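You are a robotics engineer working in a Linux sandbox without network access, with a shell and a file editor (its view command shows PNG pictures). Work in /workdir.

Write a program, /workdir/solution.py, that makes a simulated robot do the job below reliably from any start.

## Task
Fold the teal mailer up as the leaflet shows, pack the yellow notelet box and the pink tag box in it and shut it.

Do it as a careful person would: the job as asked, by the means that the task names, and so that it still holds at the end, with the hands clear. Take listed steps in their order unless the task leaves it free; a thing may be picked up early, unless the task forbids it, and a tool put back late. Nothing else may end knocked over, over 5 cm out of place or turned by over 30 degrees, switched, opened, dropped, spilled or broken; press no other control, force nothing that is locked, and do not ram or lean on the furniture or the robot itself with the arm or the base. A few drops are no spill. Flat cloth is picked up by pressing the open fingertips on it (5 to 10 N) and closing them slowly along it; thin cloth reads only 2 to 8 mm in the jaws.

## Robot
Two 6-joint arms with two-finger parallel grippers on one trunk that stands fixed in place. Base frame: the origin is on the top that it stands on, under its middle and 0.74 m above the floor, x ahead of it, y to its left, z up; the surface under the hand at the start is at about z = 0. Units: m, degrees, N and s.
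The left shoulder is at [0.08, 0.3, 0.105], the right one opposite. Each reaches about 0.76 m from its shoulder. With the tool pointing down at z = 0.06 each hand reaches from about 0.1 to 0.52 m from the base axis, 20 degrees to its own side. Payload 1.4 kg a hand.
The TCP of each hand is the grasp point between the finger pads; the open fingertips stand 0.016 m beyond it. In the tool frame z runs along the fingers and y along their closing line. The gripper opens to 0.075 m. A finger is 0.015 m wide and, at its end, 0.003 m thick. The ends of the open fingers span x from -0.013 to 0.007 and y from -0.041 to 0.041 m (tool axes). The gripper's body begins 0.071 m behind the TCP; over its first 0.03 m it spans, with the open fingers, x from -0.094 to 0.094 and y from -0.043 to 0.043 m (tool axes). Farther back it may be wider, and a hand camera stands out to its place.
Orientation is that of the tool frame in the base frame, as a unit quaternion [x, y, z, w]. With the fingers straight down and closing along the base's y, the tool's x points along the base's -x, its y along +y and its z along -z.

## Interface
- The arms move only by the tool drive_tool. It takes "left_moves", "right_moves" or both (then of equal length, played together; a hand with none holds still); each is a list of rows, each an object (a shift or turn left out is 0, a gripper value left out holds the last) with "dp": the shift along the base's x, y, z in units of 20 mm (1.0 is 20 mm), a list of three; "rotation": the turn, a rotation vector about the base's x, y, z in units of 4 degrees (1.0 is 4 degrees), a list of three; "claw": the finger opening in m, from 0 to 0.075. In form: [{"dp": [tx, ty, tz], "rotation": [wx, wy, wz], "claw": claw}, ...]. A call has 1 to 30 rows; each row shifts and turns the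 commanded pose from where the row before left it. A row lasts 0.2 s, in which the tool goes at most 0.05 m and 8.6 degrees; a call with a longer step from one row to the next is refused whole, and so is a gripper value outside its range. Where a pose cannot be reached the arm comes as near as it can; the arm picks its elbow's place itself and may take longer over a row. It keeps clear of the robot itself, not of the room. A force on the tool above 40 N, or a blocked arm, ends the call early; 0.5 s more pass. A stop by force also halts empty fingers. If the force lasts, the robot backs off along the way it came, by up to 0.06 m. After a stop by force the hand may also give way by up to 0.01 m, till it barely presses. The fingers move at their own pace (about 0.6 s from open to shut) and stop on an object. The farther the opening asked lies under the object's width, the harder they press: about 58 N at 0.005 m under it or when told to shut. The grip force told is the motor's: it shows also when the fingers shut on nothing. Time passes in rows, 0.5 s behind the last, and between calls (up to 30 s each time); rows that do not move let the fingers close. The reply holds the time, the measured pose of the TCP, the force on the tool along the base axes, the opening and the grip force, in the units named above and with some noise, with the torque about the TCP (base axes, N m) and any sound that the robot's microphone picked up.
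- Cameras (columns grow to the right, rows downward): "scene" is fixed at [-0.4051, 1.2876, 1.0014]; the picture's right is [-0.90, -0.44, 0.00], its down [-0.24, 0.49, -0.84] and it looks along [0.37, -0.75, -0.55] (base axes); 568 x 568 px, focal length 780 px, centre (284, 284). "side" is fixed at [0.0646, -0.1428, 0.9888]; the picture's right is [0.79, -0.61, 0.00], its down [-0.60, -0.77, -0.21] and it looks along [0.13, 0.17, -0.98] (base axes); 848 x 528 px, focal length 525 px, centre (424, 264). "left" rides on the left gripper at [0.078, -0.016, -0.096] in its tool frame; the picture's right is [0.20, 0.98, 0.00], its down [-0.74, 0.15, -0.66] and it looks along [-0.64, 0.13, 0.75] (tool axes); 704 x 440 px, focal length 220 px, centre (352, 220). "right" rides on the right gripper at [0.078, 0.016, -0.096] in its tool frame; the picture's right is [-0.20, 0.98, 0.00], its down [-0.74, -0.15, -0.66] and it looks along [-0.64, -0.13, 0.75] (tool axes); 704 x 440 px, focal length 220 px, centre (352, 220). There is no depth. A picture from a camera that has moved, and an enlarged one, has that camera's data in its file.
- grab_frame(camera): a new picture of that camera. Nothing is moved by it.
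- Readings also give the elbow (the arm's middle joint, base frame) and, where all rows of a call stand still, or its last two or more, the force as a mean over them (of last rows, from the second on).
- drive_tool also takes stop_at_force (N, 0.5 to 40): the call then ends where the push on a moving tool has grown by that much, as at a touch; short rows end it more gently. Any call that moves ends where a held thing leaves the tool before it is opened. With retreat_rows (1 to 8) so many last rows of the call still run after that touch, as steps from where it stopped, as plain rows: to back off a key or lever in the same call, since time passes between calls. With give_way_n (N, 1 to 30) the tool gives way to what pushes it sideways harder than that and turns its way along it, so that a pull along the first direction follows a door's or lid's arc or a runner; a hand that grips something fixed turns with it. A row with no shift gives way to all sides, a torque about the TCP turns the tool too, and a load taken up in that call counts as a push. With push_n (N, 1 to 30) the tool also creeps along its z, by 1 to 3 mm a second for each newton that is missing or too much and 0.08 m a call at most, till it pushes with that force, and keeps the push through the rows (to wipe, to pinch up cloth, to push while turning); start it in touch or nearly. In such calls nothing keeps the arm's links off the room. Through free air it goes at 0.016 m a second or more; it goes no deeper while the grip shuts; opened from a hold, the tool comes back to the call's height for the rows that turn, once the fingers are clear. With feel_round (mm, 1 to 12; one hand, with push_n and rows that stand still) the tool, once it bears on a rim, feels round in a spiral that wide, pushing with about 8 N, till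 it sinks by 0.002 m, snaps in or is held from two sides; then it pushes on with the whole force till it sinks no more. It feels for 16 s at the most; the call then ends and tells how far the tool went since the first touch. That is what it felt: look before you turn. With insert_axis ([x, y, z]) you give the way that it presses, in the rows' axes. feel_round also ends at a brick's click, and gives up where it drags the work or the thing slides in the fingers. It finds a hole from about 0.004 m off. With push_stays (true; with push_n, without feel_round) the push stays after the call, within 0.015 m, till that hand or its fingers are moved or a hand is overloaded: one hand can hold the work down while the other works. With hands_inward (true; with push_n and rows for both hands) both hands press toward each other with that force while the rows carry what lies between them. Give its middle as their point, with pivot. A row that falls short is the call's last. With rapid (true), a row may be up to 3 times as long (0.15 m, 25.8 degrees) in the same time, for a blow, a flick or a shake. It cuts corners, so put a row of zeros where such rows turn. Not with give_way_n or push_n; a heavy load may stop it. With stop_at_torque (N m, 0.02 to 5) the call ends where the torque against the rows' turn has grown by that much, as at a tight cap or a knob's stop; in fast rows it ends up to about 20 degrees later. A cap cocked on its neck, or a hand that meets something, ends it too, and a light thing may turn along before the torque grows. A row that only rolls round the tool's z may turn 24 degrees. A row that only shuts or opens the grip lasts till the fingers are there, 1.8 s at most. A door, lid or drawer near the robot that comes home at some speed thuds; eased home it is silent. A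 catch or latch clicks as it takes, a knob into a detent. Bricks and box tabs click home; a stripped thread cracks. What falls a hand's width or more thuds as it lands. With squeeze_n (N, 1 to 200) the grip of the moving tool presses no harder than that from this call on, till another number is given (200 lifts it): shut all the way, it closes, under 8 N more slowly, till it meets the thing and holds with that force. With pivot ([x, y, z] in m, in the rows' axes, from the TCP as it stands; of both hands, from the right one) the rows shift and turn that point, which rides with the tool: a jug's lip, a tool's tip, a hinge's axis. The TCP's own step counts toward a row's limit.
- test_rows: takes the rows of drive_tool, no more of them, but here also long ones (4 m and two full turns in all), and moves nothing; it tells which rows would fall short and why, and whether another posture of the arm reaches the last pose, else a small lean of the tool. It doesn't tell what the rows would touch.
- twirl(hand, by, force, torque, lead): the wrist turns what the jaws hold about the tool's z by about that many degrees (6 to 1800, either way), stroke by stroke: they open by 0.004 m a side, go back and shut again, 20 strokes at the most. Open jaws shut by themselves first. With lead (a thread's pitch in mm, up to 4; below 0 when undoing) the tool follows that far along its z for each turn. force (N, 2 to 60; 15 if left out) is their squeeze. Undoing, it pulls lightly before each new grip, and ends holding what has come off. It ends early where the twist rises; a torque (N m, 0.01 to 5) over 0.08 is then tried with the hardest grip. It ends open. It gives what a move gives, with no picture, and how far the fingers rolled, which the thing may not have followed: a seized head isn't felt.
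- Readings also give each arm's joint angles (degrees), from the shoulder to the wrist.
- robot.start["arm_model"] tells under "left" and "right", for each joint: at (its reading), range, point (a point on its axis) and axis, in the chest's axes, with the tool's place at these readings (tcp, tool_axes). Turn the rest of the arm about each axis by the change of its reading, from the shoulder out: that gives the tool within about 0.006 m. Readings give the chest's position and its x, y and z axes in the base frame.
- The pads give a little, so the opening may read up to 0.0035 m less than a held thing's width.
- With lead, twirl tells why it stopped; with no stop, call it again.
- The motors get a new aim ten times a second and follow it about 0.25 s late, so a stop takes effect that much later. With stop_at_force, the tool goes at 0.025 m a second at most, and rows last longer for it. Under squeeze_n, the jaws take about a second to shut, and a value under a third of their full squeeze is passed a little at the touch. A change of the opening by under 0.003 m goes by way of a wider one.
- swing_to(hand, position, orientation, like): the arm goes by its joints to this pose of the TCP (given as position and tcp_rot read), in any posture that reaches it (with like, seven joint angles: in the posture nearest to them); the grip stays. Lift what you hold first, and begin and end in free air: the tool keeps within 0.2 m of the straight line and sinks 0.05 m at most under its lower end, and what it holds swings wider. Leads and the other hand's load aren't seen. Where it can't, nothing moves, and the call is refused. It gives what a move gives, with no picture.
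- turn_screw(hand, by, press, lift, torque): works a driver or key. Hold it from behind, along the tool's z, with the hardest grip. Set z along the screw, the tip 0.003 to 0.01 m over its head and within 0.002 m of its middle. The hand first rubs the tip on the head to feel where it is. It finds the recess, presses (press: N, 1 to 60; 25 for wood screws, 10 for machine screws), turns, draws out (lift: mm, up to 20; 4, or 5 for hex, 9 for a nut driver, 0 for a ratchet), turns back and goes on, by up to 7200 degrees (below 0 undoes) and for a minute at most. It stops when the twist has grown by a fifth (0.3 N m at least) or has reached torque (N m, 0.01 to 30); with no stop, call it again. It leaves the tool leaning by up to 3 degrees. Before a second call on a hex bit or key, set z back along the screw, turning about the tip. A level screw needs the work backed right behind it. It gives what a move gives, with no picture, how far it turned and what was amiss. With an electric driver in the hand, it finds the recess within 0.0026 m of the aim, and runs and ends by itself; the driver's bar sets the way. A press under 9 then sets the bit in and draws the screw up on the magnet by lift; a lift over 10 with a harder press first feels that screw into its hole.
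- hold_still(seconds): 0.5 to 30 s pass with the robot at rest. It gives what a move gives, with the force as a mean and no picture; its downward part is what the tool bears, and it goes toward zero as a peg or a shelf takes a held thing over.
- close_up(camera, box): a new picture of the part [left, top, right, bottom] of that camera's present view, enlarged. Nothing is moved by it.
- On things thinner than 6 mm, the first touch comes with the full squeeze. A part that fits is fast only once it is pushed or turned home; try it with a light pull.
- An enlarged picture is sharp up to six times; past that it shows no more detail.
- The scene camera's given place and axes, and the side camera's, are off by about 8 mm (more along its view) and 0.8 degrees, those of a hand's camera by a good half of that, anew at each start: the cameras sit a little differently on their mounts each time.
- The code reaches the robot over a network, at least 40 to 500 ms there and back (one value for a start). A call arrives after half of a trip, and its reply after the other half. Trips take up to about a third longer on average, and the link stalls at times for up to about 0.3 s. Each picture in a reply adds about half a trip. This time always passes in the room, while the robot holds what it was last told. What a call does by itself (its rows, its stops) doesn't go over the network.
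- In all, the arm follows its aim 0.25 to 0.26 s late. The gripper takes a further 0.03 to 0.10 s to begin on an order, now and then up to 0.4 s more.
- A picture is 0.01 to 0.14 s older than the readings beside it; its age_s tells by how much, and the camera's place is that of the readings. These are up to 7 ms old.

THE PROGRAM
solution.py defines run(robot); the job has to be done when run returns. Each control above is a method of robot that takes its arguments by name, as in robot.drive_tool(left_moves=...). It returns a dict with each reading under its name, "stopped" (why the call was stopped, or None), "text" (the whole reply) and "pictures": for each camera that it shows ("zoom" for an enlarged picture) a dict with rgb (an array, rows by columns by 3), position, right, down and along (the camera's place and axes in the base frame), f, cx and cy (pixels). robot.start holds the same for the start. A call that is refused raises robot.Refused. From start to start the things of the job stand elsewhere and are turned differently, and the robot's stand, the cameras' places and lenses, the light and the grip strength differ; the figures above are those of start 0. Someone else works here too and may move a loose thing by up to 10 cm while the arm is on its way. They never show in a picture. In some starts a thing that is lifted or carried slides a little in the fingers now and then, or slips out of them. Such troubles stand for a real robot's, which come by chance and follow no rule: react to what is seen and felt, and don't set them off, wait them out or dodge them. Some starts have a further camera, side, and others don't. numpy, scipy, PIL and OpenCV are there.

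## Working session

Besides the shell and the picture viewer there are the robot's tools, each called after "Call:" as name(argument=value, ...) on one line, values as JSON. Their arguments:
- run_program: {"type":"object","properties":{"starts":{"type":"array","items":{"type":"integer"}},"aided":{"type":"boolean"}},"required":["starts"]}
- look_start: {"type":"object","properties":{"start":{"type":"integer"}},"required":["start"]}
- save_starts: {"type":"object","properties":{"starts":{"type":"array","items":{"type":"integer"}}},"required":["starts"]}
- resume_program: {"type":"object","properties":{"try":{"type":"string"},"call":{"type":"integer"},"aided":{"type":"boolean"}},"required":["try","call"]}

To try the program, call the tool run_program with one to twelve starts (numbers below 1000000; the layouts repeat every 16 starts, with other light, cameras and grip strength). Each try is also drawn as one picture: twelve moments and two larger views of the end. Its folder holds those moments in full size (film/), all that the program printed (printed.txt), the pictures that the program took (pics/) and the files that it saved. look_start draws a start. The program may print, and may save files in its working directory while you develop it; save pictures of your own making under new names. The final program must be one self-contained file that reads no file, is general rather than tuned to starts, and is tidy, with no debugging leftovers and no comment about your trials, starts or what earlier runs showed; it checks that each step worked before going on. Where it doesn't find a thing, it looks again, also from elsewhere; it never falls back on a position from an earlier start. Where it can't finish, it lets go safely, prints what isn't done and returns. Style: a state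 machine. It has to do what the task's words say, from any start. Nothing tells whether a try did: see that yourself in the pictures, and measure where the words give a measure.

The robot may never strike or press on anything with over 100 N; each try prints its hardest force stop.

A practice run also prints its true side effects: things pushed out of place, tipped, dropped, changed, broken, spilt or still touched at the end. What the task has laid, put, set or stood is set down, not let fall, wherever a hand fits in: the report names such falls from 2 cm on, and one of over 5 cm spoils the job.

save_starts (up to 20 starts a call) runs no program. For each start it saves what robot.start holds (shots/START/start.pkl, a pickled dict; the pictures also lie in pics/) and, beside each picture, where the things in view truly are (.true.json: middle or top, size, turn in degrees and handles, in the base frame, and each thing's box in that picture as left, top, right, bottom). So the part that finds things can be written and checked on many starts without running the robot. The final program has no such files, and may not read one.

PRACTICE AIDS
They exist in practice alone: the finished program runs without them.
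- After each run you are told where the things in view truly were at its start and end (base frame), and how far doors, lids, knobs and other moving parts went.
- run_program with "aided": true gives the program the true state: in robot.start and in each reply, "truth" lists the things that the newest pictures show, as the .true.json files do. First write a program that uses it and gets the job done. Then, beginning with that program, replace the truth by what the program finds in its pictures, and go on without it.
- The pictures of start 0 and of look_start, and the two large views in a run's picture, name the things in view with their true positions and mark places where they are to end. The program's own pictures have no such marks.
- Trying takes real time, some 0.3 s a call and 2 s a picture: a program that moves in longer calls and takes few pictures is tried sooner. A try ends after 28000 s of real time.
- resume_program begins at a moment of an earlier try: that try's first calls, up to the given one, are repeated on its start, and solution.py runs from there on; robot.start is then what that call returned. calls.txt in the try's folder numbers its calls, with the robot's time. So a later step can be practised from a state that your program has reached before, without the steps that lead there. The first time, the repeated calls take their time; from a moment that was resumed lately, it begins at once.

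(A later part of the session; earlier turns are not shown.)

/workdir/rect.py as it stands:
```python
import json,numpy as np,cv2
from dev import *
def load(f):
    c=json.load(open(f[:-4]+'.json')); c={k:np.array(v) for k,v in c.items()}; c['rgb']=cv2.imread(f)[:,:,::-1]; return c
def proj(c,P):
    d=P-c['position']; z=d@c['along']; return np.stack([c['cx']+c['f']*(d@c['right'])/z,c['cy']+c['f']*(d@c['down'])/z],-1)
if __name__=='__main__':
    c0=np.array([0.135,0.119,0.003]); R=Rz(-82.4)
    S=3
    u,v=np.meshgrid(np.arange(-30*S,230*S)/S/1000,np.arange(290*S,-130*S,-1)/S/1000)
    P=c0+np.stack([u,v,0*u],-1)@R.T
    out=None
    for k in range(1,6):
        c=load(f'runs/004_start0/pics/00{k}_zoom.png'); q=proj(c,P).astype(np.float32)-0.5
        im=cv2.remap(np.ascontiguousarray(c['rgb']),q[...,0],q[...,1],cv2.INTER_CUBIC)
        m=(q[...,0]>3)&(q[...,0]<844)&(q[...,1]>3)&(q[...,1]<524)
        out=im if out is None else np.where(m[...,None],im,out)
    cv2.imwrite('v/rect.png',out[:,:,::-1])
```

Call:
resume_program(try="runs/012_start6", call=86, aided=true)

```text
start 6: the program ran to its end; ended at 464 s after 33 calls; force stops 0; side effects: order box lid is still touched; picture: runs/013_start6/film.png
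truly, at the start (base frame, m): teal mailer middle [0.148, 0.029, 0.002], turned -102.0 degrees; yellow notelet box middle [0.258, 0.342, 0.009], turned -118.0 degrees; teal mailer inside top [0.152, 0.028, 0.003], turned -102.0 degrees; pink tag box middle [0.237, -0.314, 0.009], turned 84.0 degrees; teal mailer left lid wing middle [0.335, 0.09, 0.002], turned to 0.0 degrees (shut 90.0, open 0.0); teal mailer right lid wing middle [0.295, -0.102, 0.002], turned to 0.0 degrees (shut 90.0, open 0.0); teal mailer left back ear middle [0.253, 0.119, 0.002], turned to 0.0 degrees (shut 90.0, open 0.0); teal mailer left inner wall middle [0.185, 0.206, 0.002], turned to 0.0 degrees (shut 90.0, open 0.0); teal mailer left wall top middle [0.179, 0.175, 0.002], turned to 0.0 degrees (shut 90.0, open 0.0); teal mailer left outer wall middle [0.172, 0.144, 0.002], turned to -0.0 degrees (shut 90.0, open 0.0); teal mailer tuck flap middle [0.393, -0.022, 0.002], turned to -0.0 degrees (shut 90.0, open 0.0); teal mailer right back ear middle [0.208, -0.096, 0.002], turned to 0.0 degrees (shut 90.0, open 0.0); mailer leaflet middle [0.556, 0.011, 0.133], turned -80.0 degrees; teal mailer lid middle [0.314, -0.006, 0.002], turned to -0.0 degrees (shut 90.0, open 0.0); teal mailer right inner wall middle [0.111, -0.149, 0.002], turned to 0.0 degrees (shut 90.0, open 0.0); teal mailer back wall middle [0.232, 0.011, 0.002], turned to -0.0 degrees (shut 90.0, open 0.0)
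truly, at the end (base frame, m): teal mailer middle [0.147, 0.03, 0.002], turned -102.0 degrees; yellow notelet box middle [0.258, 0.342, 0.009], turned -118.0 degrees; teal mailer inside top [0.151, 0.029, 0.003], turned -102.0 degrees; pink tag box middle [0.237, -0.314, 0.009], turned 84.0 degrees; teal mailer right lid wing middle [0.295, -0.101, 0.002], turned to 0.2 degrees (shut 90.0, open 0.0); teal mailer lid middle [0.313, -0.004, 0.002], turned to 0.0 degrees (shut 90.0, open 0.0); teal mailer left lid wing middle [0.334, 0.092, 0.004], turned to 5.6 degrees (shut 90.0, open 0.0); teal mailer right back ear middle [0.208, -0.095, 0.002], turned to 0.1 degrees (shut 90.0, open 0.0); teal mailer tuck flap middle [0.392, -0.02, 0.002], turned to 0.1 degrees (shut 90.0, open 0.0); teal mailer back wall middle [0.231, 0.013, 0.002], turned to -0.0 degrees (shut 90.0, open 0.0); teal mailer left back ear middle [0.252, 0.12, 0.002], turned to 0.1 degrees (shut 90.0, open 0.0); teal mailer right outer wall middle [0.124, -0.085, 0.002], turned to 0.0 degrees (shut 90.0, open 0.0); teal mailer right wall top middle [0.117, -0.117, 0.002], turned to -0.0 degrees (shut 90.0, open 0.0); teal mailer left outer wall middle [0.171, 0.145, 0.002], turned to -0.0 degrees (shut 90.0, open 0.0); teal mailer right inner wall middle [0.111, -0.148, 0.002], turned to 0.0 degrees (shut 90.0, open 0.0); teal mailer left wall top middle [0.177, 0.177, 0.002], turned to -0.0 degrees (shut 90.0, open 0.0)
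truly, parts that move: teal mailer left lid wing turns from 90 (shut) to 0 (open) degrees: 0 at the start, 0 to 28.3 on the way, 5.6 at the end; teal mailer right lid wing turns from 90 (shut) to 0 (open) degrees: 0 at the start, 0 to 0.3 on the way, 0.2 at the end; teal mailer left back ear turns from 90 (shut) to 0 (open) degrees: 0 at the start, 0 to 0.1 on the way, 0.1 at the end; teal mailer left inner wall turns from 90 (shut) to 0 (open) degrees: 0 at the start, 0 to 0 on the way, 0 at the end; teal mailer left wall top turns from 90 (shut) to 0 (open) degrees: 0 at the start, 0 to 0 on the way, -0 at the end; teal mailer left outer wall turns from 90 (shut) to 0 (open) degrees: -0 at the start, -0 to -0 on the way, -0 at the end; teal mailer tuck flap turns from 90 (shut) to 0 (open) degrees: -0 at the start, -0 to 0.1 on the way, 0.1 at the end; teal mailer right back ear turns from 90 (shut) to 0 (open) degrees: 0 at the start, 0 to 0.1 on the way, 0.1 at the end
held 60s 8.7 8.7 -> 8.7
again 8.7 -> 8.8
again 8.8 -> 8.8
again 8.8 -> 8.8
again 8.8 -> 8.8
8.8 [-0.8 -0.5]
3 8.8 [-1.3  1. ]
8 8.8 [-0.3  0.6]
15 0 [1.2 7.5]
flat -> 6.4
0
flat 30s -> 5.5
later 5.6
opened to 5.6 -> 5.6
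opened to 5.6 -> 5.6
opened to 5.6 -> 5.6
opened to 5.6 -> 5.6
```

```bash
cd /workdir; ls; wc -l src/*.py lab.py vis.py
```

```text
__pycache__
cal0.py
dev.py
fr.py
fr2.py
geo.py
kin.py
lab.py
m.py
pics
rect.py
runs
shots
shp.py
solution.py
src
start0
v
vis.py
  103 src/a_base.py
  215 src/b_arm.py
   59 lab.py
   63 vis.py
  440 total
```

```bash
cd /workdir; cat src/a_base.py src/b_arm.py
```

```text
import cv2
import numpy as np
from scipy.ndimage import map_coordinates
from scipy.spatial.transform import Rotation

HANDS = ("left", "right")
MM = 0.001
EX, EY, EZ = np.eye(3)


class Trouble(Exception):
    """A step could not be done."""


# ---------------------------------------------------------------- geometry

def unit(v):
    v = np.asarray(v, float)
    return v / (np.linalg.norm(v) + 1e-12)


def spin(axis, angle):
    """Rotation about a unit axis, the angle in radians."""
    x, y, z = axis
    c, s = np.cos(angle), np.sin(angle)
    t = 1 - c
    return np.array([[t * x * x + c, t * x * y - s * z, t * x * z + s * y],
                     [t * x * y + s * z, t * y * y + c, t * y * z - s * x],
                     [t * x * z - s * y, t * y * z + s * x, t * z * z + c]])


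def turn(axis, degrees):
    return spin(axis, np.radians(degrees))


def exp_rot(v):
    return spin(unit(v), np.linalg.norm(v))


def log_rot(R):
    v = 0.5 * np.array([R[2, 1] - R[1, 2], R[0, 2] - R[2, 0], R[1, 0] - R[0, 1]])
    s, c = np.linalg.norm(v), 0.5 * (np.trace(R) - 1)
    if c < -0.99:
        return Rotation.from_matrix(R).as_rotvec()
    return v if s < 1e-9 else v * np.arctan2(s, c) / s


def pose(p=(0, 0, 0), R=np.eye(3)):
    T = np.eye(4)
    T[:3, :3], T[:3, 3] = R, p
    return T


def inverse(T):
    return pose(-T[:3, :3].T @ T[:3, 3], T[:3, :3].T)


def carry(T, points):
    return np.asarray(points) @ T[:3, :3].T + T[:3, 3]


def flat_pose(x, y, yaw):
    """A pose on the table, the yaw in radians."""
    return pose((x, y, 0), spin(EZ, yaw))


def yaw_of(T):
    return np.arctan2(T[1, 0], T[0, 0])


def gap(A, B):
    """Shift and rotation vector that lead from pose A to pose B."""
    return np.r_[B[:3, 3] - A[:3, 3], log_rot(B[:3, :3] @ A[:3, :3].T)]


def blend(A, B, share):
    g = gap(A, B) * share
    return pose(A[:3, 3] + g[:3], exp_rot(g[3:]) @ A[:3, :3])


def shifted(T, d):
    return pose(T[:3, 3] + d, T[:3, :3])


def cross(a, b):
    """Cross product over the last axis."""
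    return np.stack([a[..., 1] * b[..., 2] - a[..., 2] * b[..., 1],
                     a[..., 2] * b[..., 0] - a[..., 0] * b[..., 2],
                     a[..., 0] * b[..., 1] - a[..., 1] * b[..., 0]], -1)


def camera_pose(picture):
    R = np.stack([picture["right"], picture["down"], picture["along"]], 1)
    U, _, V = np.linalg.svd(R)
    return pose(picture["position"], U @ V)


def project(picture, X):
    """Pixels of points given in the camera's frame."""
    z = np.maximum(X[..., 2], 1e-3)
    return np.stack([picture["cx"] + picture["f"] * X[..., 0] / z,
                     picture["cy"] + picture["f"] * X[..., 1] / z], -1)


# ---------------------------------------------------------------- arms

JOINTS = [0, 1, 3, 4, 5, 6]
TIP = 0.016                                  # fingertips beyond the TCP
STIFFNESS = np.array([80.0, 80.0, 80.0, 10.0, 10.0, 10.0])
TIP_POINT = np.array([-0.0015, 0, TIP])
FRICTION = np.radians([0.55, 0.9, 1.1, 1.3, 1.25, 1.25])

# What the readings miss: joint offsets, base shift, sag, backlash and the camera's mount.
OFFSET, BASE, SAG, LASH, MOUNT = slice(0, 6), slice(6, 9), slice(9, 15), slice(15, 21), slice(21, 27)
ERROR_SPREAD = np.r_[np.radians([1.5, 1.0, 1.0, 3.0, 2.0, 2.5]), [0.012] * 3,
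                     np.radians([0.001, 0.05, 0.1, 0.5, 0.5, 0.5]), np.radians([0.08] * 6),
                     [0.003] * 3, np.radians([0.5] * 3)]
ERROR_MEAN = np.r_[np.zeros(9), np.radians([0, 0.02, 0.0, 0.5, 0.6, 0.3]),
                   -np.radians([0.1, 0.03, 0.05, 0.15, 0.17, 0.25]), np.zeros(6)]


class Arm:
    """Kinematics of one arm, as read and as it truly stands."""

    def __init__(self, start, hand):
        model, chest = start["arm_model"][hand], np.array(start["chest position"])
        self.hand = hand
        self.zero = np.radians(model["at"])[JOINTS]
        self.limits = np.radians(model["range"])[JOINTS]
        self.points = np.array(model["point"])[JOINTS] + chest
        self.axes = np.array([unit(a) for a in np.array(model["axis"])[JOINTS]])
        U, _, V = np.linalg.svd(np.array(model["tool_axes"]).T)
        self.tool = pose(np.array(model["tcp"]) + chest, U @ V)
        self.foot = self.points[0] * [1, 1, 0]
        self.error = ERROR_MEAN.copy()
        self.heading = np.zeros(6)           # which way each joint last went, -1 to 1
        self.friction = FRICTION.copy()
        self.bias = np.zeros(6)
        self.command = None
        self.claw = start[hand + "_grip_width"]
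        self.q = self.zero.copy()
        self.read(start)
        self.mount = inverse(self.chain(self.q)[0]) @ camera_pose(start["pictures"][hand])

    def read(self, reply):
        h = self.hand
        q = np.radians(reply[h + "_joint angles"])[JOINTS]
        self.q = q
        self.width = reply[h + "_grip_width"]
        self.force = np.array(reply[h + "_contact_force"])

    def chain(self, q):
        """The tool's pose, and a point and the axis of each joint."""
        R, t = np.eye(3), np.zeros(3)
        points, axes = np.empty((6, 3)), np.empty((6, 3))
        for j, angle in enumerate(q - self.zero):
            points[j], axes[j] = R @ self.points[j] + t, R @ self.axes[j]
            R = R @ spin(self.axes[j], angle)
            t = points[j] - R @ self.points[j]
        return pose(t, R) @ self.tool, points, axes

    def weight(self, q):
        """Rough gravity torque at each joint."""
        T, P, A = self.chain(q)
        centres = np.array([P[0], (P[1] + P[2]) / 2, (P[2] + P[3]) / 2, P[4], P[5], carry(T, (-0.04, 0, -0.09))])
        loads = -9.81 * np.array([0, 1.2, 1.0, 0.45, 0.4, 0.6])
        total = np.cumsum(loads[::-1])[::-1]
        lever = np.cumsum((centres * loads[:, None])[::-1], 0)[::-1] - P * total[:, None]
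        return A[:, 0] * lever[:, 1] - A[:, 1] * lever[:, 0]

    def bend(self, q, heading):
        e = self.error
        return e[OFFSET] + e[SAG] * self.weight(q) + e[LASH] * heading

    def true_pose(self, q=None, heading=None):
        q = self.q if q is None else q
        heading = self.heading if heading is None else heading
        return shifted(self.chain(q + self.bend(q, heading))[0], self.error[BASE])

    def true_mount(self):
        e = self.error[MOUNT]
        return self.mount @ pose(e[:3], exp_rot(e[3:]))

    def solve(self, goal, q):
        """Joint angles near q for a pose as read, and what is left of the miss."""
        q = q.copy()
        for _ in range(40):
            T, P, A = self.chain(q)
            miss = gap(T, goal)
            if np.abs(miss).max() < 2e-5:
                break
            J = np.vstack([cross(A, T[:3, 3] - P).T, A.T])
            step = np.linalg.solve(J.T @ J + 1e-6 * np.eye(6), J.T @ miss)
            q += step * min(1, 0.4 / np.abs(step).max())
        return q, np.abs(miss).max()

    def seed(self, goal):
        """A posture with the elbow up from which to solve for a pose."""
        wrist = carry(goal, (-0.044, 0, -0.17)) - self.foot
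        return np.r_[np.arctan2(wrist[1], wrist[0]) * self.axes[0, 2], np.radians([15, 95, 55, 90, 0])]

    def reach(self, goal, q=None):
        """Readings at which the tool truly stands at the goal, and the miss."""
        q = self.seed(goal) if q is None else q + self.error[OFFSET]
        bent, miss = self.solve(shifted(goal, -self.error[BASE]), q)
        bent[5] = (bent[5] + np.pi) % (2 * np.pi) - np.pi
        return bent - self.bend(bent - self.error[OFFSET], 0), miss

    def torques(self, q, force):
        """Joint torques that make the fingertips push with this force."""
        T, P, A = self.chain(q)
        return cross(A, carry(T, TIP_POINT) - P) @ force

    def slack(self, q):
        """Degrees to the nearest end of a joint's range."""
        return np.degrees(np.minimum(q - self.limits[:, 0], self.limits[:, 1] - q).min())


class Body:
    """Drives both arms along true poses, leading each joint by its friction."""

    def __init__(self, robot):
        self.robot = robot
        self.arms = {h: Arm(robot.start, h) for h in HANDS}
        self.reply = robot.start

    def take(self, reply):
        self.reply = reply
        for arm in self.arms.values():
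            before = arm.q
            arm.read(reply)
            if arm.command is None:
                arm.heading = np.clip(arm.heading + (arm.q - before) / np.radians(0.3), -1, 1)
        return reply

    def where(self, hand):
        return self.arms[hand].true_pose()

    def swing(self, hand, goal):
        arm = self.arms[hand]
        q, _ = arm.reach(goal)
        T = arm.chain(q)[0]
        arm.command = None
        self.take(self.robot.swing_to(hand=hand, position=T[:3, 3].tolist(),
                                      orientation=Rotation.from_matrix(T[:3, :3]).as_quat().tolist(),
                                      like=np.insert(np.degrees(q), 2, 0).tolist()))
        arm.command, arm.aim = T, q

    def follow(self, paths, claws=None, still=0, pushes=None, **options):
        """Runs lists of true poses, one pose a row. Returns why it ended early, or None."""
        claws, pushes = claws or {}, pushes or {}
        count = max(len(p) for p in paths.values())
        plans = {}
        for hand, path in paths.items():
            arm = self.arms[hand]
            q, heading, plan = arm.q, arm.heading, []
            for k in range(count):
                goal, miss = arm.reach(path[min(k, len(path) - 1)], q)
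                if miss > 1e-3:
                    raise Trouble(f"the {hand} hand cannot reach")
                heading = np.clip(heading + (goal - q) / np.radians(0.15), -1, 1)
                q = goal
                aim = q + (arm.friction - arm.error[LASH]) * heading - arm.bias
                if hand in pushes:
                    push = np.atleast_2d(pushes[hand])
                    aim = aim + arm.torques(q, push[min(k, len(push) - 1)]) / STIFFNESS
                aim = np.clip(aim, arm.limits[:, 0] + 0.01, arm.limits[:, 1] - 0.01)
                plan.append((arm.chain(aim)[0], heading, aim))
            plans[hand] = plan
        rows, states = {h: [] for h in paths}, {h: [] for h in paths}
        last = {h: self.arms[h].command for h in paths}
        for k in range(count + still):
            steps = {h: gap(last[h], plans[h][min(k, count - 1)][0]) for h in paths}
            parts = max(int(max(np.linalg.norm(s[:3]) / 0.048, np.linalg.norm(s[3:]) / 0.147)) + 1
                        for s in steps.values())
            for hand, step in steps.items():
                row = {"dp": (step[:3] / parts / 0.02).tolist(),
                       "rotation": (np.degrees(step[3:]) / parts / 4).tolist()}
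                if hand in claws:
                    claw = np.atleast_1d(claws[hand])
                    row["claw"] = self.arms[hand].claw = float(claw[min(k, len(claw) - 1)])
                state = plans[hand][min(k, count - 1)]
                rows[hand] += [row] * parts
                states[hand] += [(blend(last[hand], state[0], (i + 1) / parts),) + state[1:] for i in range(parts)]
                last[hand] = state[0]
        total = len(next(iter(rows.values())))
        size = -(-total // -(-total // 30))
        for first in range(0, total, size):
            reply = self.take(self.robot.drive_tool(
                **{h + "_moves": r[first:first + size] for h, r in rows.items()}, **options))
            for hand in paths:
                arm = self.arms[hand]
                arm.command, arm.heading, arm.aim = states[hand][min(first + size, total) - 1]
            short = [k + ": " + reply[k] for k in reply if "out of reach" in k]
            if reply["stopped"] or short:
                for hand in HANDS if reply["stopped"] else paths:
                    arm = self.arms[hand]
                    arm.command, arm.aim = arm.chain(arm.q)[0], arm.q
                return reply["stopped"] or short[0]
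        return None

    def line(self, hand, goals, speed, swivel=5.0, start=None):
        """Poses along straight lines through the goals; speed in m and swivel in degrees a row."""
        here, path = self.where(hand) if start is None else start, []
        for goal in goals:
            g = gap(here, goal)
            n = int(max(np.linalg.norm(g[:3]) / speed, np.degrees(np.linalg.norm(g[3:])) / swivel)) + 1
            path += [blend(here, goal, (k + 1) / n) for k in range(n)]
            here = goal
        return path

    def move(self, hand, *goals, speed=0.02, claw=None, still=0, **options):
        return self.follow({hand: self.line(hand, goals, speed)}, None if claw is None else {hand: claw},
                           still, **options)

    def picture(self, camera):
        return self.robot.grab_frame(camera=camera)["pictures"][camera]
```

```bash
cd /workdir; cat lab.py vis.py solution.py; cat m.py
```

```text
import sys,pickle,glob,json,os
for f in ('a_base','b_arm'): exec(compile(open(f'/workdir/src/{f}.py').read(),f,'exec'))
np.set_printoptions(suppress=True,linewidth=200,precision=1)
import vis
DOWN=np.diag([-1.,1,-1])
def aim(z,x):
    z=unit(z); x=unit(np.array(x,float)-z*np.dot(x,z)); return np.stack([x,np.cross(z,x),z],1)
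def truth(reply): return {t['name'].replace('teal mailer','').strip() or 'mailer':t for t in reply['truth']}
def mailer_truth(reply):
    m=truth(reply)['mailer']; return flat_pose(*m['centre'][:2],np.radians(m['yaw']))
def angles(reply): return {k:v['now'] for k,v in truth(reply).items() if 'now' in v and abs(v['now'])>0.5}
def zoom(b,cam,P,half):
    c=b.fixed[cam]; X=carry(inverse(camera_pose(c)),P); u,v=project(c,X); h=c['f']*half/X[2]; H,W=c['rgb'].shape[:2]
    return b.robot.close_up(camera=cam,box=[max(0,int(u-h*1.2)),max(0,int(v-h)),min(W,int(u+h*1.2)),min(H,int(v+h))])['pictures']['zoom']
def views(b,h,B):
    arm=b.arms[h]; out=[]
    c=carry(B,(0,0.03,0)); d=unit((c-arm.foot)*[1,1,0]); s=np.cross(EZ,d)
    for fw,sd,z,tilt,lean,roll in [(-.02,0,.13,10,0,0),(0,.04,.07,20,-15,70),(0,-.04,.07,20,15,-70),(.03,0,.05,8,0,20),(0,0,.06,50,0,85),(-.04,0,.06,15,25,0),(0,0,.06,50,0,-85),(0.02,0,.09,15,-25,-20)]:
        R=turn(s,-tilt)@turn(d,lean)@turn(EZ,roll)@aim(-EZ,-d)
        out.append(pose(c+fw*d+sd*s+z*EZ,R))
    return out
def calibrate(b,h,B):
    from scipy.optimize import least_squares
    arm=b.arms[h]; D=[]
    for k,V in enumerate(views(b,h,B)):
        if k==0: b.swing(h,V)
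        else:
            why=b.move(h,V,speed=0.03,claw=0.0,still=1)
            if why: print(why); b.swing(h,b.where(h))
        c=b.picture(h); q,_=arm.solve(camera_pose(c)@inverse(arm.mount),arm.q)
        M,n,m,sd=vis.fit(c,inverse(arm.true_pose(q)@arm.true_mount())@B)
        if n<40: print('poor',k,n); continue
        D.append((q,arm.heading.copy(),B@inverse(M)@inverse(arm.mount)))
        def res(x):
            arm.error=ERROR_MEAN+x*ERROR_SPREAD
            return np.r_[np.concatenate([gap(arm.true_pose(q,s)@arm.true_mount()@inverse(arm.mount),T)/([0.0007]*3+[0.004]*3) for q,s,T in D]),x]
        o=least_squares(res,(arm.error-ERROR_MEAN)/ERROR_SPREAD); r=res(o.x)
    print(h,'cal rms mm',r[:-27].reshape(-1,6)[:,:3].std()*0.7,'off',np.degrees(arm.error[OFFSET]),arm.error[BASE]*1000,arm.error[MOUNT][:3]*1000)
    return D
def keep(b,name,**extra):
    pickle.dump(dict(arms={h:a.__dict__ for h,a in b.arms.items()},fixed=b.fixed,**extra),open(name,'wb'))
def restore(robot,name):
    S=pickle.load(open(name,'rb')); b=Body.__new__(Body); b.robot=robot; b.arms={}
    for h in HANDS: b.arms[h]=Arm.__new__(Arm); b.arms[h].__dict__.update(S['arms'][h])
    b.fixed=S['fixed']; b.reply=robot.start; return b,S
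def fresh(robot):
    b=Body(robot); b.fixed={k:v for k,v in robot.start['pictures'].items() if k not in HANDS}; return b
TIPP=np.array([-0.0015,0,TIP])
def tip(B,p,z,x,off=TIPP):
    R=aim(z,x); return B@pose(np.array(p)*MM-R@off,R)
def rel(b,h,B,off=TIPP): return carry(inverse(B)@b.where(h),off)*1000
def sd(a): return np.sin(np.radians(a))
def cd(a): return np.cos(np.radians(a))
def say(b,B,t,h='left'):
    T=truth(b.reply); print(t,rel(b,h,B),B[:3,:3].T@b.arms[h].force,angles(b.reply),(T['mailer']['centre'][:2],T['mailer']['yaw']) if 'mailer' in T else '')
def press(b,h,B,T,F,height=0.012):
    b.move(h,shifted(T,height*EZ),speed=0.03,still=1)
    path=b.line(h,[T],0.003); n=len(path)
    b.follow({h:path+[T]*4},pushes={h:np.outer([0]*n+[.25,.5,.75,1],-F*EZ)},still=1)
import json,numpy as np,cv2
from scipy.ndimage import map_coordinates
from dev import *
from rect import load,proj
HALF=np.array([(0,275.5),(50,275.5),(58.5,273.7),(66,268.8),(70.8,261),(72.5,252),(72.5,224),(77.5,224),(77.5,217.6),(125.7,200.3),(125.7,162.8),(113,142.8),(101.3,128.7),(91.3,121.7),(84.6,118.7),(77.5,117),(77.5,114.5),(85.3,114.5),(85.3,112.3),(112.3,110.3),(137,96.6),(137,63.9),(133,59.8),(85.3,59.5),(85.3,56.5),(93.6,57.8),(146.8,57.8),(146.8,53.5),(208.8,50.8),(208.8,-50.8),(146.8,-53.5),(146.8,-57.8),(93.6,-57.8),(85.3,-56.5),(85.3,-59.5),(133,-59.8),(137,-63.9),(137,-96.6),(112.3,-110.3),(85.3,-112.3),(85.3,-114.4),(10.7,-114.4),(7.6,-106.8),(0,-103.7)])/1000
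OUT=np.vstack([HALF,HALF[-2:0:-1]*[-1,1]])
def samples(step=0.004):
    P=[];N=[]
    for a,b in zip(OUT,np.roll(OUT,-1,0)):
        L=np.linalg.norm(b-a); t=(b-a)/L; n=np.array([-t[1],t[0]])
        if L<0.006: continue
        for s in np.arange(0.002,L-0.0015,step):
            p=a+t*s
            if 0.055<abs(p[1])<0.061 and abs(p[0])<0.139: continue
            if abs(p[0])>0.205 and 0.016<abs(p[1])<0.043: continue
            P.append(p);N.append(n)
    return np.c_[P,np.full(len(P),0.003)],np.c_[N,np.zeros(len(N))]
def teal(rgb):
    f=cv2.GaussianBlur(rgb.astype(np.float32),(0,0),0.7)
    return (f[...,1]-f[...,0])/(f[...,1]+f[...,0]+12), f.max(2)
def campose(c): return pose(c['position'],np.stack([c['right'],c['down'],c['along']],1))
def pj(c,X): return np.stack([c['cx']+c['f']*X[:,0]/X[:,2],c['cy']+c['f']*X[:,1]/X[:,2]],-1)
def fit(c,M,draw=None,ranges=(30,30,20,12,8,5,4,3)):
    """M: mailer in camera frame"""
    t,val=teal(c['rgb']);H,W=t.shape
    P,N=samples();M=M.copy()
    for rg in ranges:
        X=P@M[:3,:3].T+M[:3,3]; ok=X[:,2]>0.03
        X[~ok,2]=1
        q=pj(c,X); q2=pj(c,(P+np.cross(N,[0,0,1])*1e-3)@M[:3,:3].T+M[:3,3]); tg=q2-q; tg/=np.linalg.norm(tg,axis=1)[:,None]+1e-9
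        n=np.c_[-tg[:,1],tg[:,0]]; n*=np.sign(np.sum(n*(pj(c,(P+N*1e-3)@M[:3,:3].T+M[:3,3])-q),1))[:,None]
        s=np.arange(-rg-3,rg+3.1,0.5); S=q[:,None]+n[:,None]*s[None,:,None]
        v=map_coordinates(t,[S[...,1]-.5,S[...,0]-.5],order=1,cval=np.nan); b=map_coordinates(val,[S[...,1]-.5,S[...,0]-.5],order=1,cval=0)
        g=v[:,4:-8]-v[:,8:-4]; good=(v[:,:-12]>0.22)&(v[:,12:]<0.12)&(b[:,12:]>55); ss=s[6:-6]
        g=np.where(good,g,0); g=np.nan_to_num(g); k=np.argmax(g*np.exp(-0.5*(ss/rg)**2),1); ii=np.arange(len(k))
        ok&=g[ii,k]>0.1
        w=np.clip(g-0.5*g[ii,k][:,None],0,None)*(np.abs(ss[None]-ss[k][:,None])<=2); d=(w*ss).sum(1)/(w.sum(1)+1e-9)
        E=q+n*d[:,None]
        for it in range(5):
            X=P[ok]@M[:3,:3].T+M[:3,3]; r=np.sum((pj(c,X)-E[ok])*n[ok],1)
            a=np.c_[n[ok]*c['f']/X[:,2:],-np.sum(n[ok]*X[:,:2],1)*c['f']/X[:,2]**2]
            X0=np.array([0,0,0.15]); J=np.c_[a,np.cross(X-X0,a)]
            wt=1/(1+(r/max(0.6,rg/5))**2)
            A=J.T@(J*wt[:,None]); x=-np.linalg.solve(A+np.diag([1e4]*3+[1e2]*3),J.T@(r*wt))
            Rr=rv(x[3:]); M=pose(X0+Rr@(M[:3,3]-X0)+x[:3],Rr@M[:3,:3])
    if draw:
        im=np.ascontiguousarray(c['rgb'][:,:,::-1]).copy()
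        X=P@M[:3,:3].T+M[:3,3]
        for p,o,z in zip(pj(c,X),ok,X[:,2]):
            if z>0.03 and np.abs(p).max()<2000: cv2.circle(im,tuple(int(a) for a in p),1,(0,255,255) if o else (0,0,255),-1)
        cv2.imwrite(draw,im)
    return M,int((np.abs(r)<1).sum()),float(np.median(np.abs(r))),np.sqrt(np.diag(np.linalg.inv(A+np.eye(6))))
if __name__=='__main__':
    import pickle
    L=pickle.load(open('runs/004_start0/log.pkl','rb')); B=pose([0.135,0.119,0],Rz(-82.4))
    import glob; fs=[f for f in sorted(glob.glob('runs/004_start0/pics/*.png')) if '/000_' not in f and 'zoom' not in f]
    for tag,d in L:
        if tag=='move': mv=d
        if tag=='pic':
            h=list(d['cams'])[0]; c=load(fs.pop(0)); C=campose(c)
            M,n,m,sd=fit(c,np.linalg.inv(C)@B,f"v/f{d['n']}.png")
            T=T_of(mv[h+'_position'],mv[h+'_tcp_rot']); Tt=B@np.linalg.inv(M)@np.linalg.inv(C)@T
            print(d['n'],h,n,round(m,2),'tcp err',np.round((Tt-T)[:3,3]*1000,1),'rot',np.round(np.degrees(logR(Tt[:3,:3]@T[:3,:3].T)),1),'in tool',np.round(np.degrees(logR(T[:3,:3].T@Tt[:3,:3])),1),np.round(sd[:3]*1000,1),'cam',np.round((np.linalg.inv(T)@C)[:3,3]*1000,1))
import sys; sys.path.insert(0,'/workdir')
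from lab import *
def run(robot):
    b,S=restore(robot,'/workdir/runs/012_start6/state.pkl'); B=flat_pose(0.150,0.030,np.radians(-102.6)); R=B[:3,:3]
    W=lambda: angles(b.reply).get('left lid wing',0)
    F=lambda: (R.T@b.arms['left'].force)[::2]
    L=lambda u,w,t: tip(B,(u,178,w),(sd(t),0,-cd(t)),(0,-1,0))
    arc=lambda a,r,t: L(-77-r*cd(a),r*sd(a)-1,t)
    T=lambda a: 62-max(0,a-90)*0.4
    def go(a0,a1,push=1): b.follow({'left':[arc(a,40,T(a)) for a in np.linspace(a0,a1,12)[1:]]},pushes={'left':R@[sd(a1),0,cd(a1)]*push},still=1)
    def wait(t): b.take(robot.hold_still(seconds=t))
    go(65,135); o=f'{W()}'; wait(30); wait(30); o+=f' {W()}'; go(135,65,0); print('held 60s',o,'->',W())
    for k in range(4):
        go(65,140); o=W(); go(140,65,0); print('again',o,'->',W())
    go(65,160); print(W(),F())
    for f in (3,8,15):
        b.follow({'left':[arc(172,40,25)]*4},pushes={'left':-f*EZ},still=1); print(f,W(),F())
    zoom(b,'side',carry(B,(-0.06,0.18,0.02)),0.06)
    go(165,65,0); print('flat ->',W())
    go(65,160); b.follow({'left':[arc(172,40,25)]*4},pushes={'left':-15*EZ},still=1); wait(30); print(W()); go(165,65,0); print('flat 30s ->',W())
    wait(30); wait(30); print('later',W())
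    b.move('left',arc(65,85,40),L(-60,85,10),L(-50,38,10),speed=0.01)
    for u in (-70,-85,-100,-110):
        b.move('left',L(u,36 if u>-105 else 25,10),speed=0.005,still=1); o=W(); b.move('left',L(-55,38,10),speed=0.01); print('opened to',o,'->',W())
    keep(b,'state.pkl')
#!/usr/bin/env python3
# montage: m.py run [pattern] [cols] [width] [first] [last]
import sys,glob
from PIL import Image,ImageDraw
run=glob.glob(f'runs/{sys.argv[1]}*')[0]; pat=sys.argv[2] if len(sys.argv)>2 else 'zoom'
cols=int(sys.argv[3]) if len(sys.argv)>3 else 3; w=int(sys.argv[4]) if len(sys.argv)>4 else 450
fs=sorted(glob.glob(f'{run}/film/*.png')) if pat=='film' else [f for f in sorted(glob.glob(f'{run}/pics/*.png')+glob.glob(f'{run}/*.jpg')) if any(p in f.split('/')[-1] for p in pat.split(',')) and '/000_' not in f]
if len(sys.argv)>5: fs=fs[int(sys.argv[5]):int(sys.argv[6]) if len(sys.argv)>6 else None]
ims=[]
for f in fs:
    im=Image.open(f).convert('RGB')
    if 'zoom' in f and im.width>im.height*1.3: m=(im.width-int(im.height*1.25))//2; im=im.crop((m,0,im.width-m,im.height))
    im=im.resize((w,int(im.height*w/im.width)),Image.LANCZOS); ImageDraw.Draw(im).text((3,3),f.split('/')[-1],fill=(255,255,0)); ims.append(im)
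h=max(i.height for i in ims); W=Image.new('RGB',(w*min(cols,len(ims)),h*((len(ims)-1)//cols+1)))
for k,im in enumerate(ims): W.paste(im,((k%cols)*w,(k//cols)*h))
W.save('v/a.png'); print(len(ims),W.size)
```

```bash
cd /workdir; ls runs; cat runs/012_start6/calls.txt | tail -70; ls start0/pics
```

```text
002_start3
003_start1
004_start0
005_start15
005_start9
006_start6
007_start6
008_start6
009_start6
010_start6
011_start6
012_start6
013_start6
17 38.6 s grab_frame
18 41.8 s drive_tool
19 43.4 s swing_to
20 43.5 s grab_frame
21 47.8 s drive_tool
22 48.0 s grab_frame
23 52.1 s drive_tool
24 55.7 s drive_tool
25 55.9 s grab_frame
26 61.0 s drive_tool
27 61.2 s grab_frame
28 65.5 s drive_tool
29 65.6 s grab_frame
30 71.0 s drive_tool
31 71.2 s grab_frame
32 75.9 s drive_tool
33 76.1 s grab_frame
34 80.8 s drive_tool
35 81.0 s grab_frame
36 84.9 s drive_tool
37 87.3 s drive_tool
38 88.4 s drive_tool
39 90.9 s drive_tool
40 91.1 s close_up
41 93.3 s drive_tool
42 94.4 s drive_tool
43 97.0 s drive_tool
44 98.9 s drive_tool
45 100.4 s drive_tool
46 101.9 s drive_tool
47 103.4 s drive_tool
48 104.9 s drive_tool
49 106.6 s drive_tool
50 107.7 s drive_tool
51 110.2 s drive_tool
52 111.9 s drive_tool
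53 113.4 s drive_tool
54 114.9 s drive_tool
55 116.4 s drive_tool
56 117.9 s drive_tool
57 119.4 s drive_tool
58 120.9 s drive_tool
59 121.1 s close_up
60 122.6 s drive_tool
61 133.3 s hold_still
62 136.0 s drive_tool
63 137.9 s drive_tool
64 139.8 s drive_tool
65 141.7 s drive_tool
66 144.8 s drive_tool
67 160.5 s hold_still
68 162.2 s drive_tool
69 164.1 s drive_tool
70 165.9 s drive_tool
71 167.8 s drive_tool
72 170.9 s drive_tool
73 186.6 s hold_still
74 188.5 s drive_tool
75 190.3 s drive_tool
76 192.3 s drive_tool
77 194.2 s drive_tool
78 194.3 s close_up
79 197.5 s drive_tool
80 213.2 s hold_still
81 215.1 s drive_tool
82 217.0 s drive_tool
83 218.9 s drive_tool
84 220.8 s drive_tool
85 223.9 s drive_tool
86 239.6 s hold_still
000_left.json
000_left.png
000_right.json
000_right.png
000_scene.json
000_scene.png
000_side.json
000_side.png
```

View /workdir/start0/pics/000_side.png

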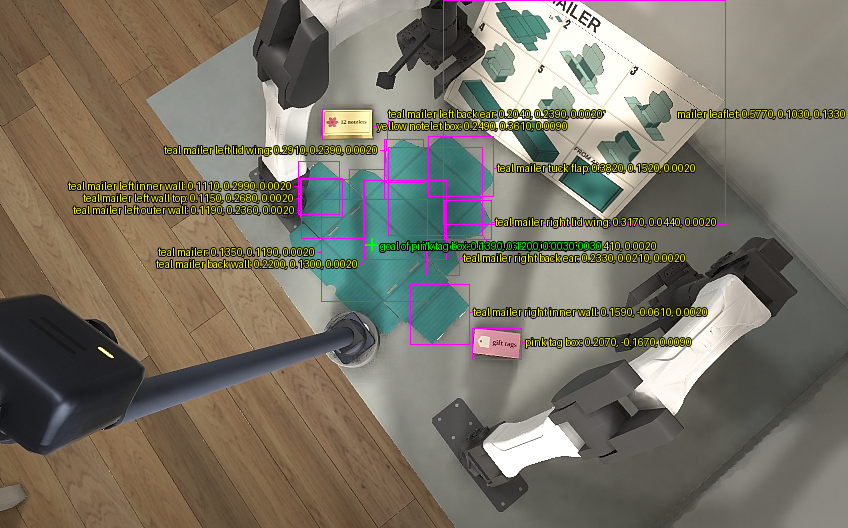

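View /workdir/start0/pics/000_scene.png

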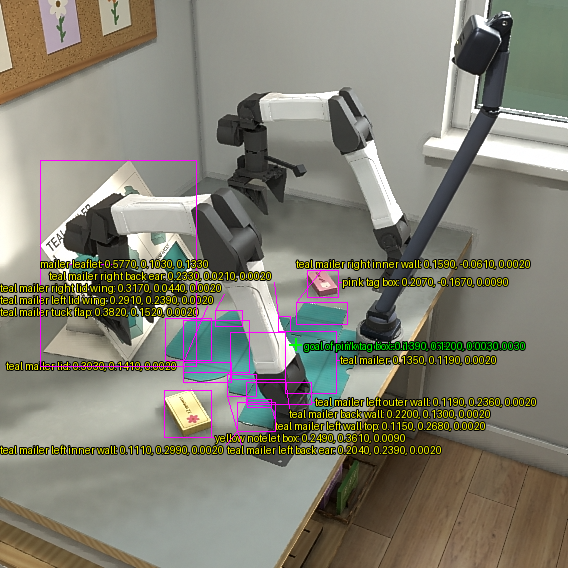

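```bash
cd /workdir; sed -n 80,100p runs/013_start6/calls.txt; ls runs/013_start6 runs/012_start6; cat runs/012_start6/printed.txt | tail -40; cat runs/013_start6/printed.txt | tail -20
```

```text
80 210.8 s hold_still
81 212.6 s drive_tool
82 214.5 s drive_tool
83 216.4 s drive_tool
84 218.3 s drive_tool
85 221.4 s drive_tool
86 237.1 s hold_still
87 240.2 s drive_tool
88 270.9 s hold_still
89 301.6 s hold_still
90 304.7 s drive_tool
91 307.8 s drive_tool
92 310.9 s drive_tool
93 314.0 s drive_tool
94 317.1 s drive_tool
95 320.2 s drive_tool
96 323.4 s drive_tool
97 326.5 s drive_tool
98 329.6 s drive_tool
99 332.7 s drive_tool
100 334.4 s drive_tool
runs/012_start6:
calls.txt
film
film.png
pics
printed.txt
solution.py
state.pkl

runs/013_start6:
calls.txt
film
film.png
pics
printed.txt
solution.py
state.pkl
8 down[-135.7   -2. ] push[-127.8   -1.7][-8.6 -0.1] |[-128.1   -1.9][-6.6 -1.1] 0 |[-127.8   -0.5][-4.5 -0.4] 1.5 |[-127.9    1.2][-3.8 -0.8] 3.2 |[-107.6   14.2][-0.1 -0.6] 0.6
0 down[-133.6   -1.7] push[-128.1   -1.8][-8.8  1.2] |[-127.7   -2.1][-4.3 -0.3] 0 |[-128.    -1.9][-5.2 -0.5] 0.6 |[-128.1    0.1][-4.7  0.3] 2.8 |[-126.8    5.9][-6.7 -0.8] 9.8 |[-125.3   13.3][-4.4 -0.9] 19.4 |[-122.7   20. ][-4.1  0.4] 27.7
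off 8.3
10s 8.3
75 [-7.9  0.7] 22.5 [-6.   2.9] 54.9 [-2.7  3.1] 81.3  released 18.5 15s 12.0
100 [-0.8 -1.2] 41.0 [-3.3 -1.1] 69.2 [-2.6 -0.8] 98.6  released 49.8 15s 49.8
125 [-2.8 -0.3] 68.3 [-2.2 -1. ] 94.9 [-2.5 -0.4] 128.1  released 67.0 15s 67.0
150 [-2.2 -1.8] 86.7 [-1.3 -1.5] 122.6 [-1.1  0.2] 154.0  released 80.7 15s 80.7
held 60s 8.7 8.7 -> 8.7
again 8.7 -> 8.8
again 8.8 -> 8.8
again 8.8 -> 8.8
again 8.8 -> 8.8
8.8 [-0.8 -0.5]
3 8.8 [-1.3  1. ]
8 8.8 [-0.3  0.6]
15 0 [1.2 7.5]
flat -> 6.4
0
flat 30s -> 5.5
later 5.6
opened to 5.6 -> 5.6
opened to 5.6 -> 5.6
opened to 5.6 -> 5.6
opened to 5.6 -> 5.6
```

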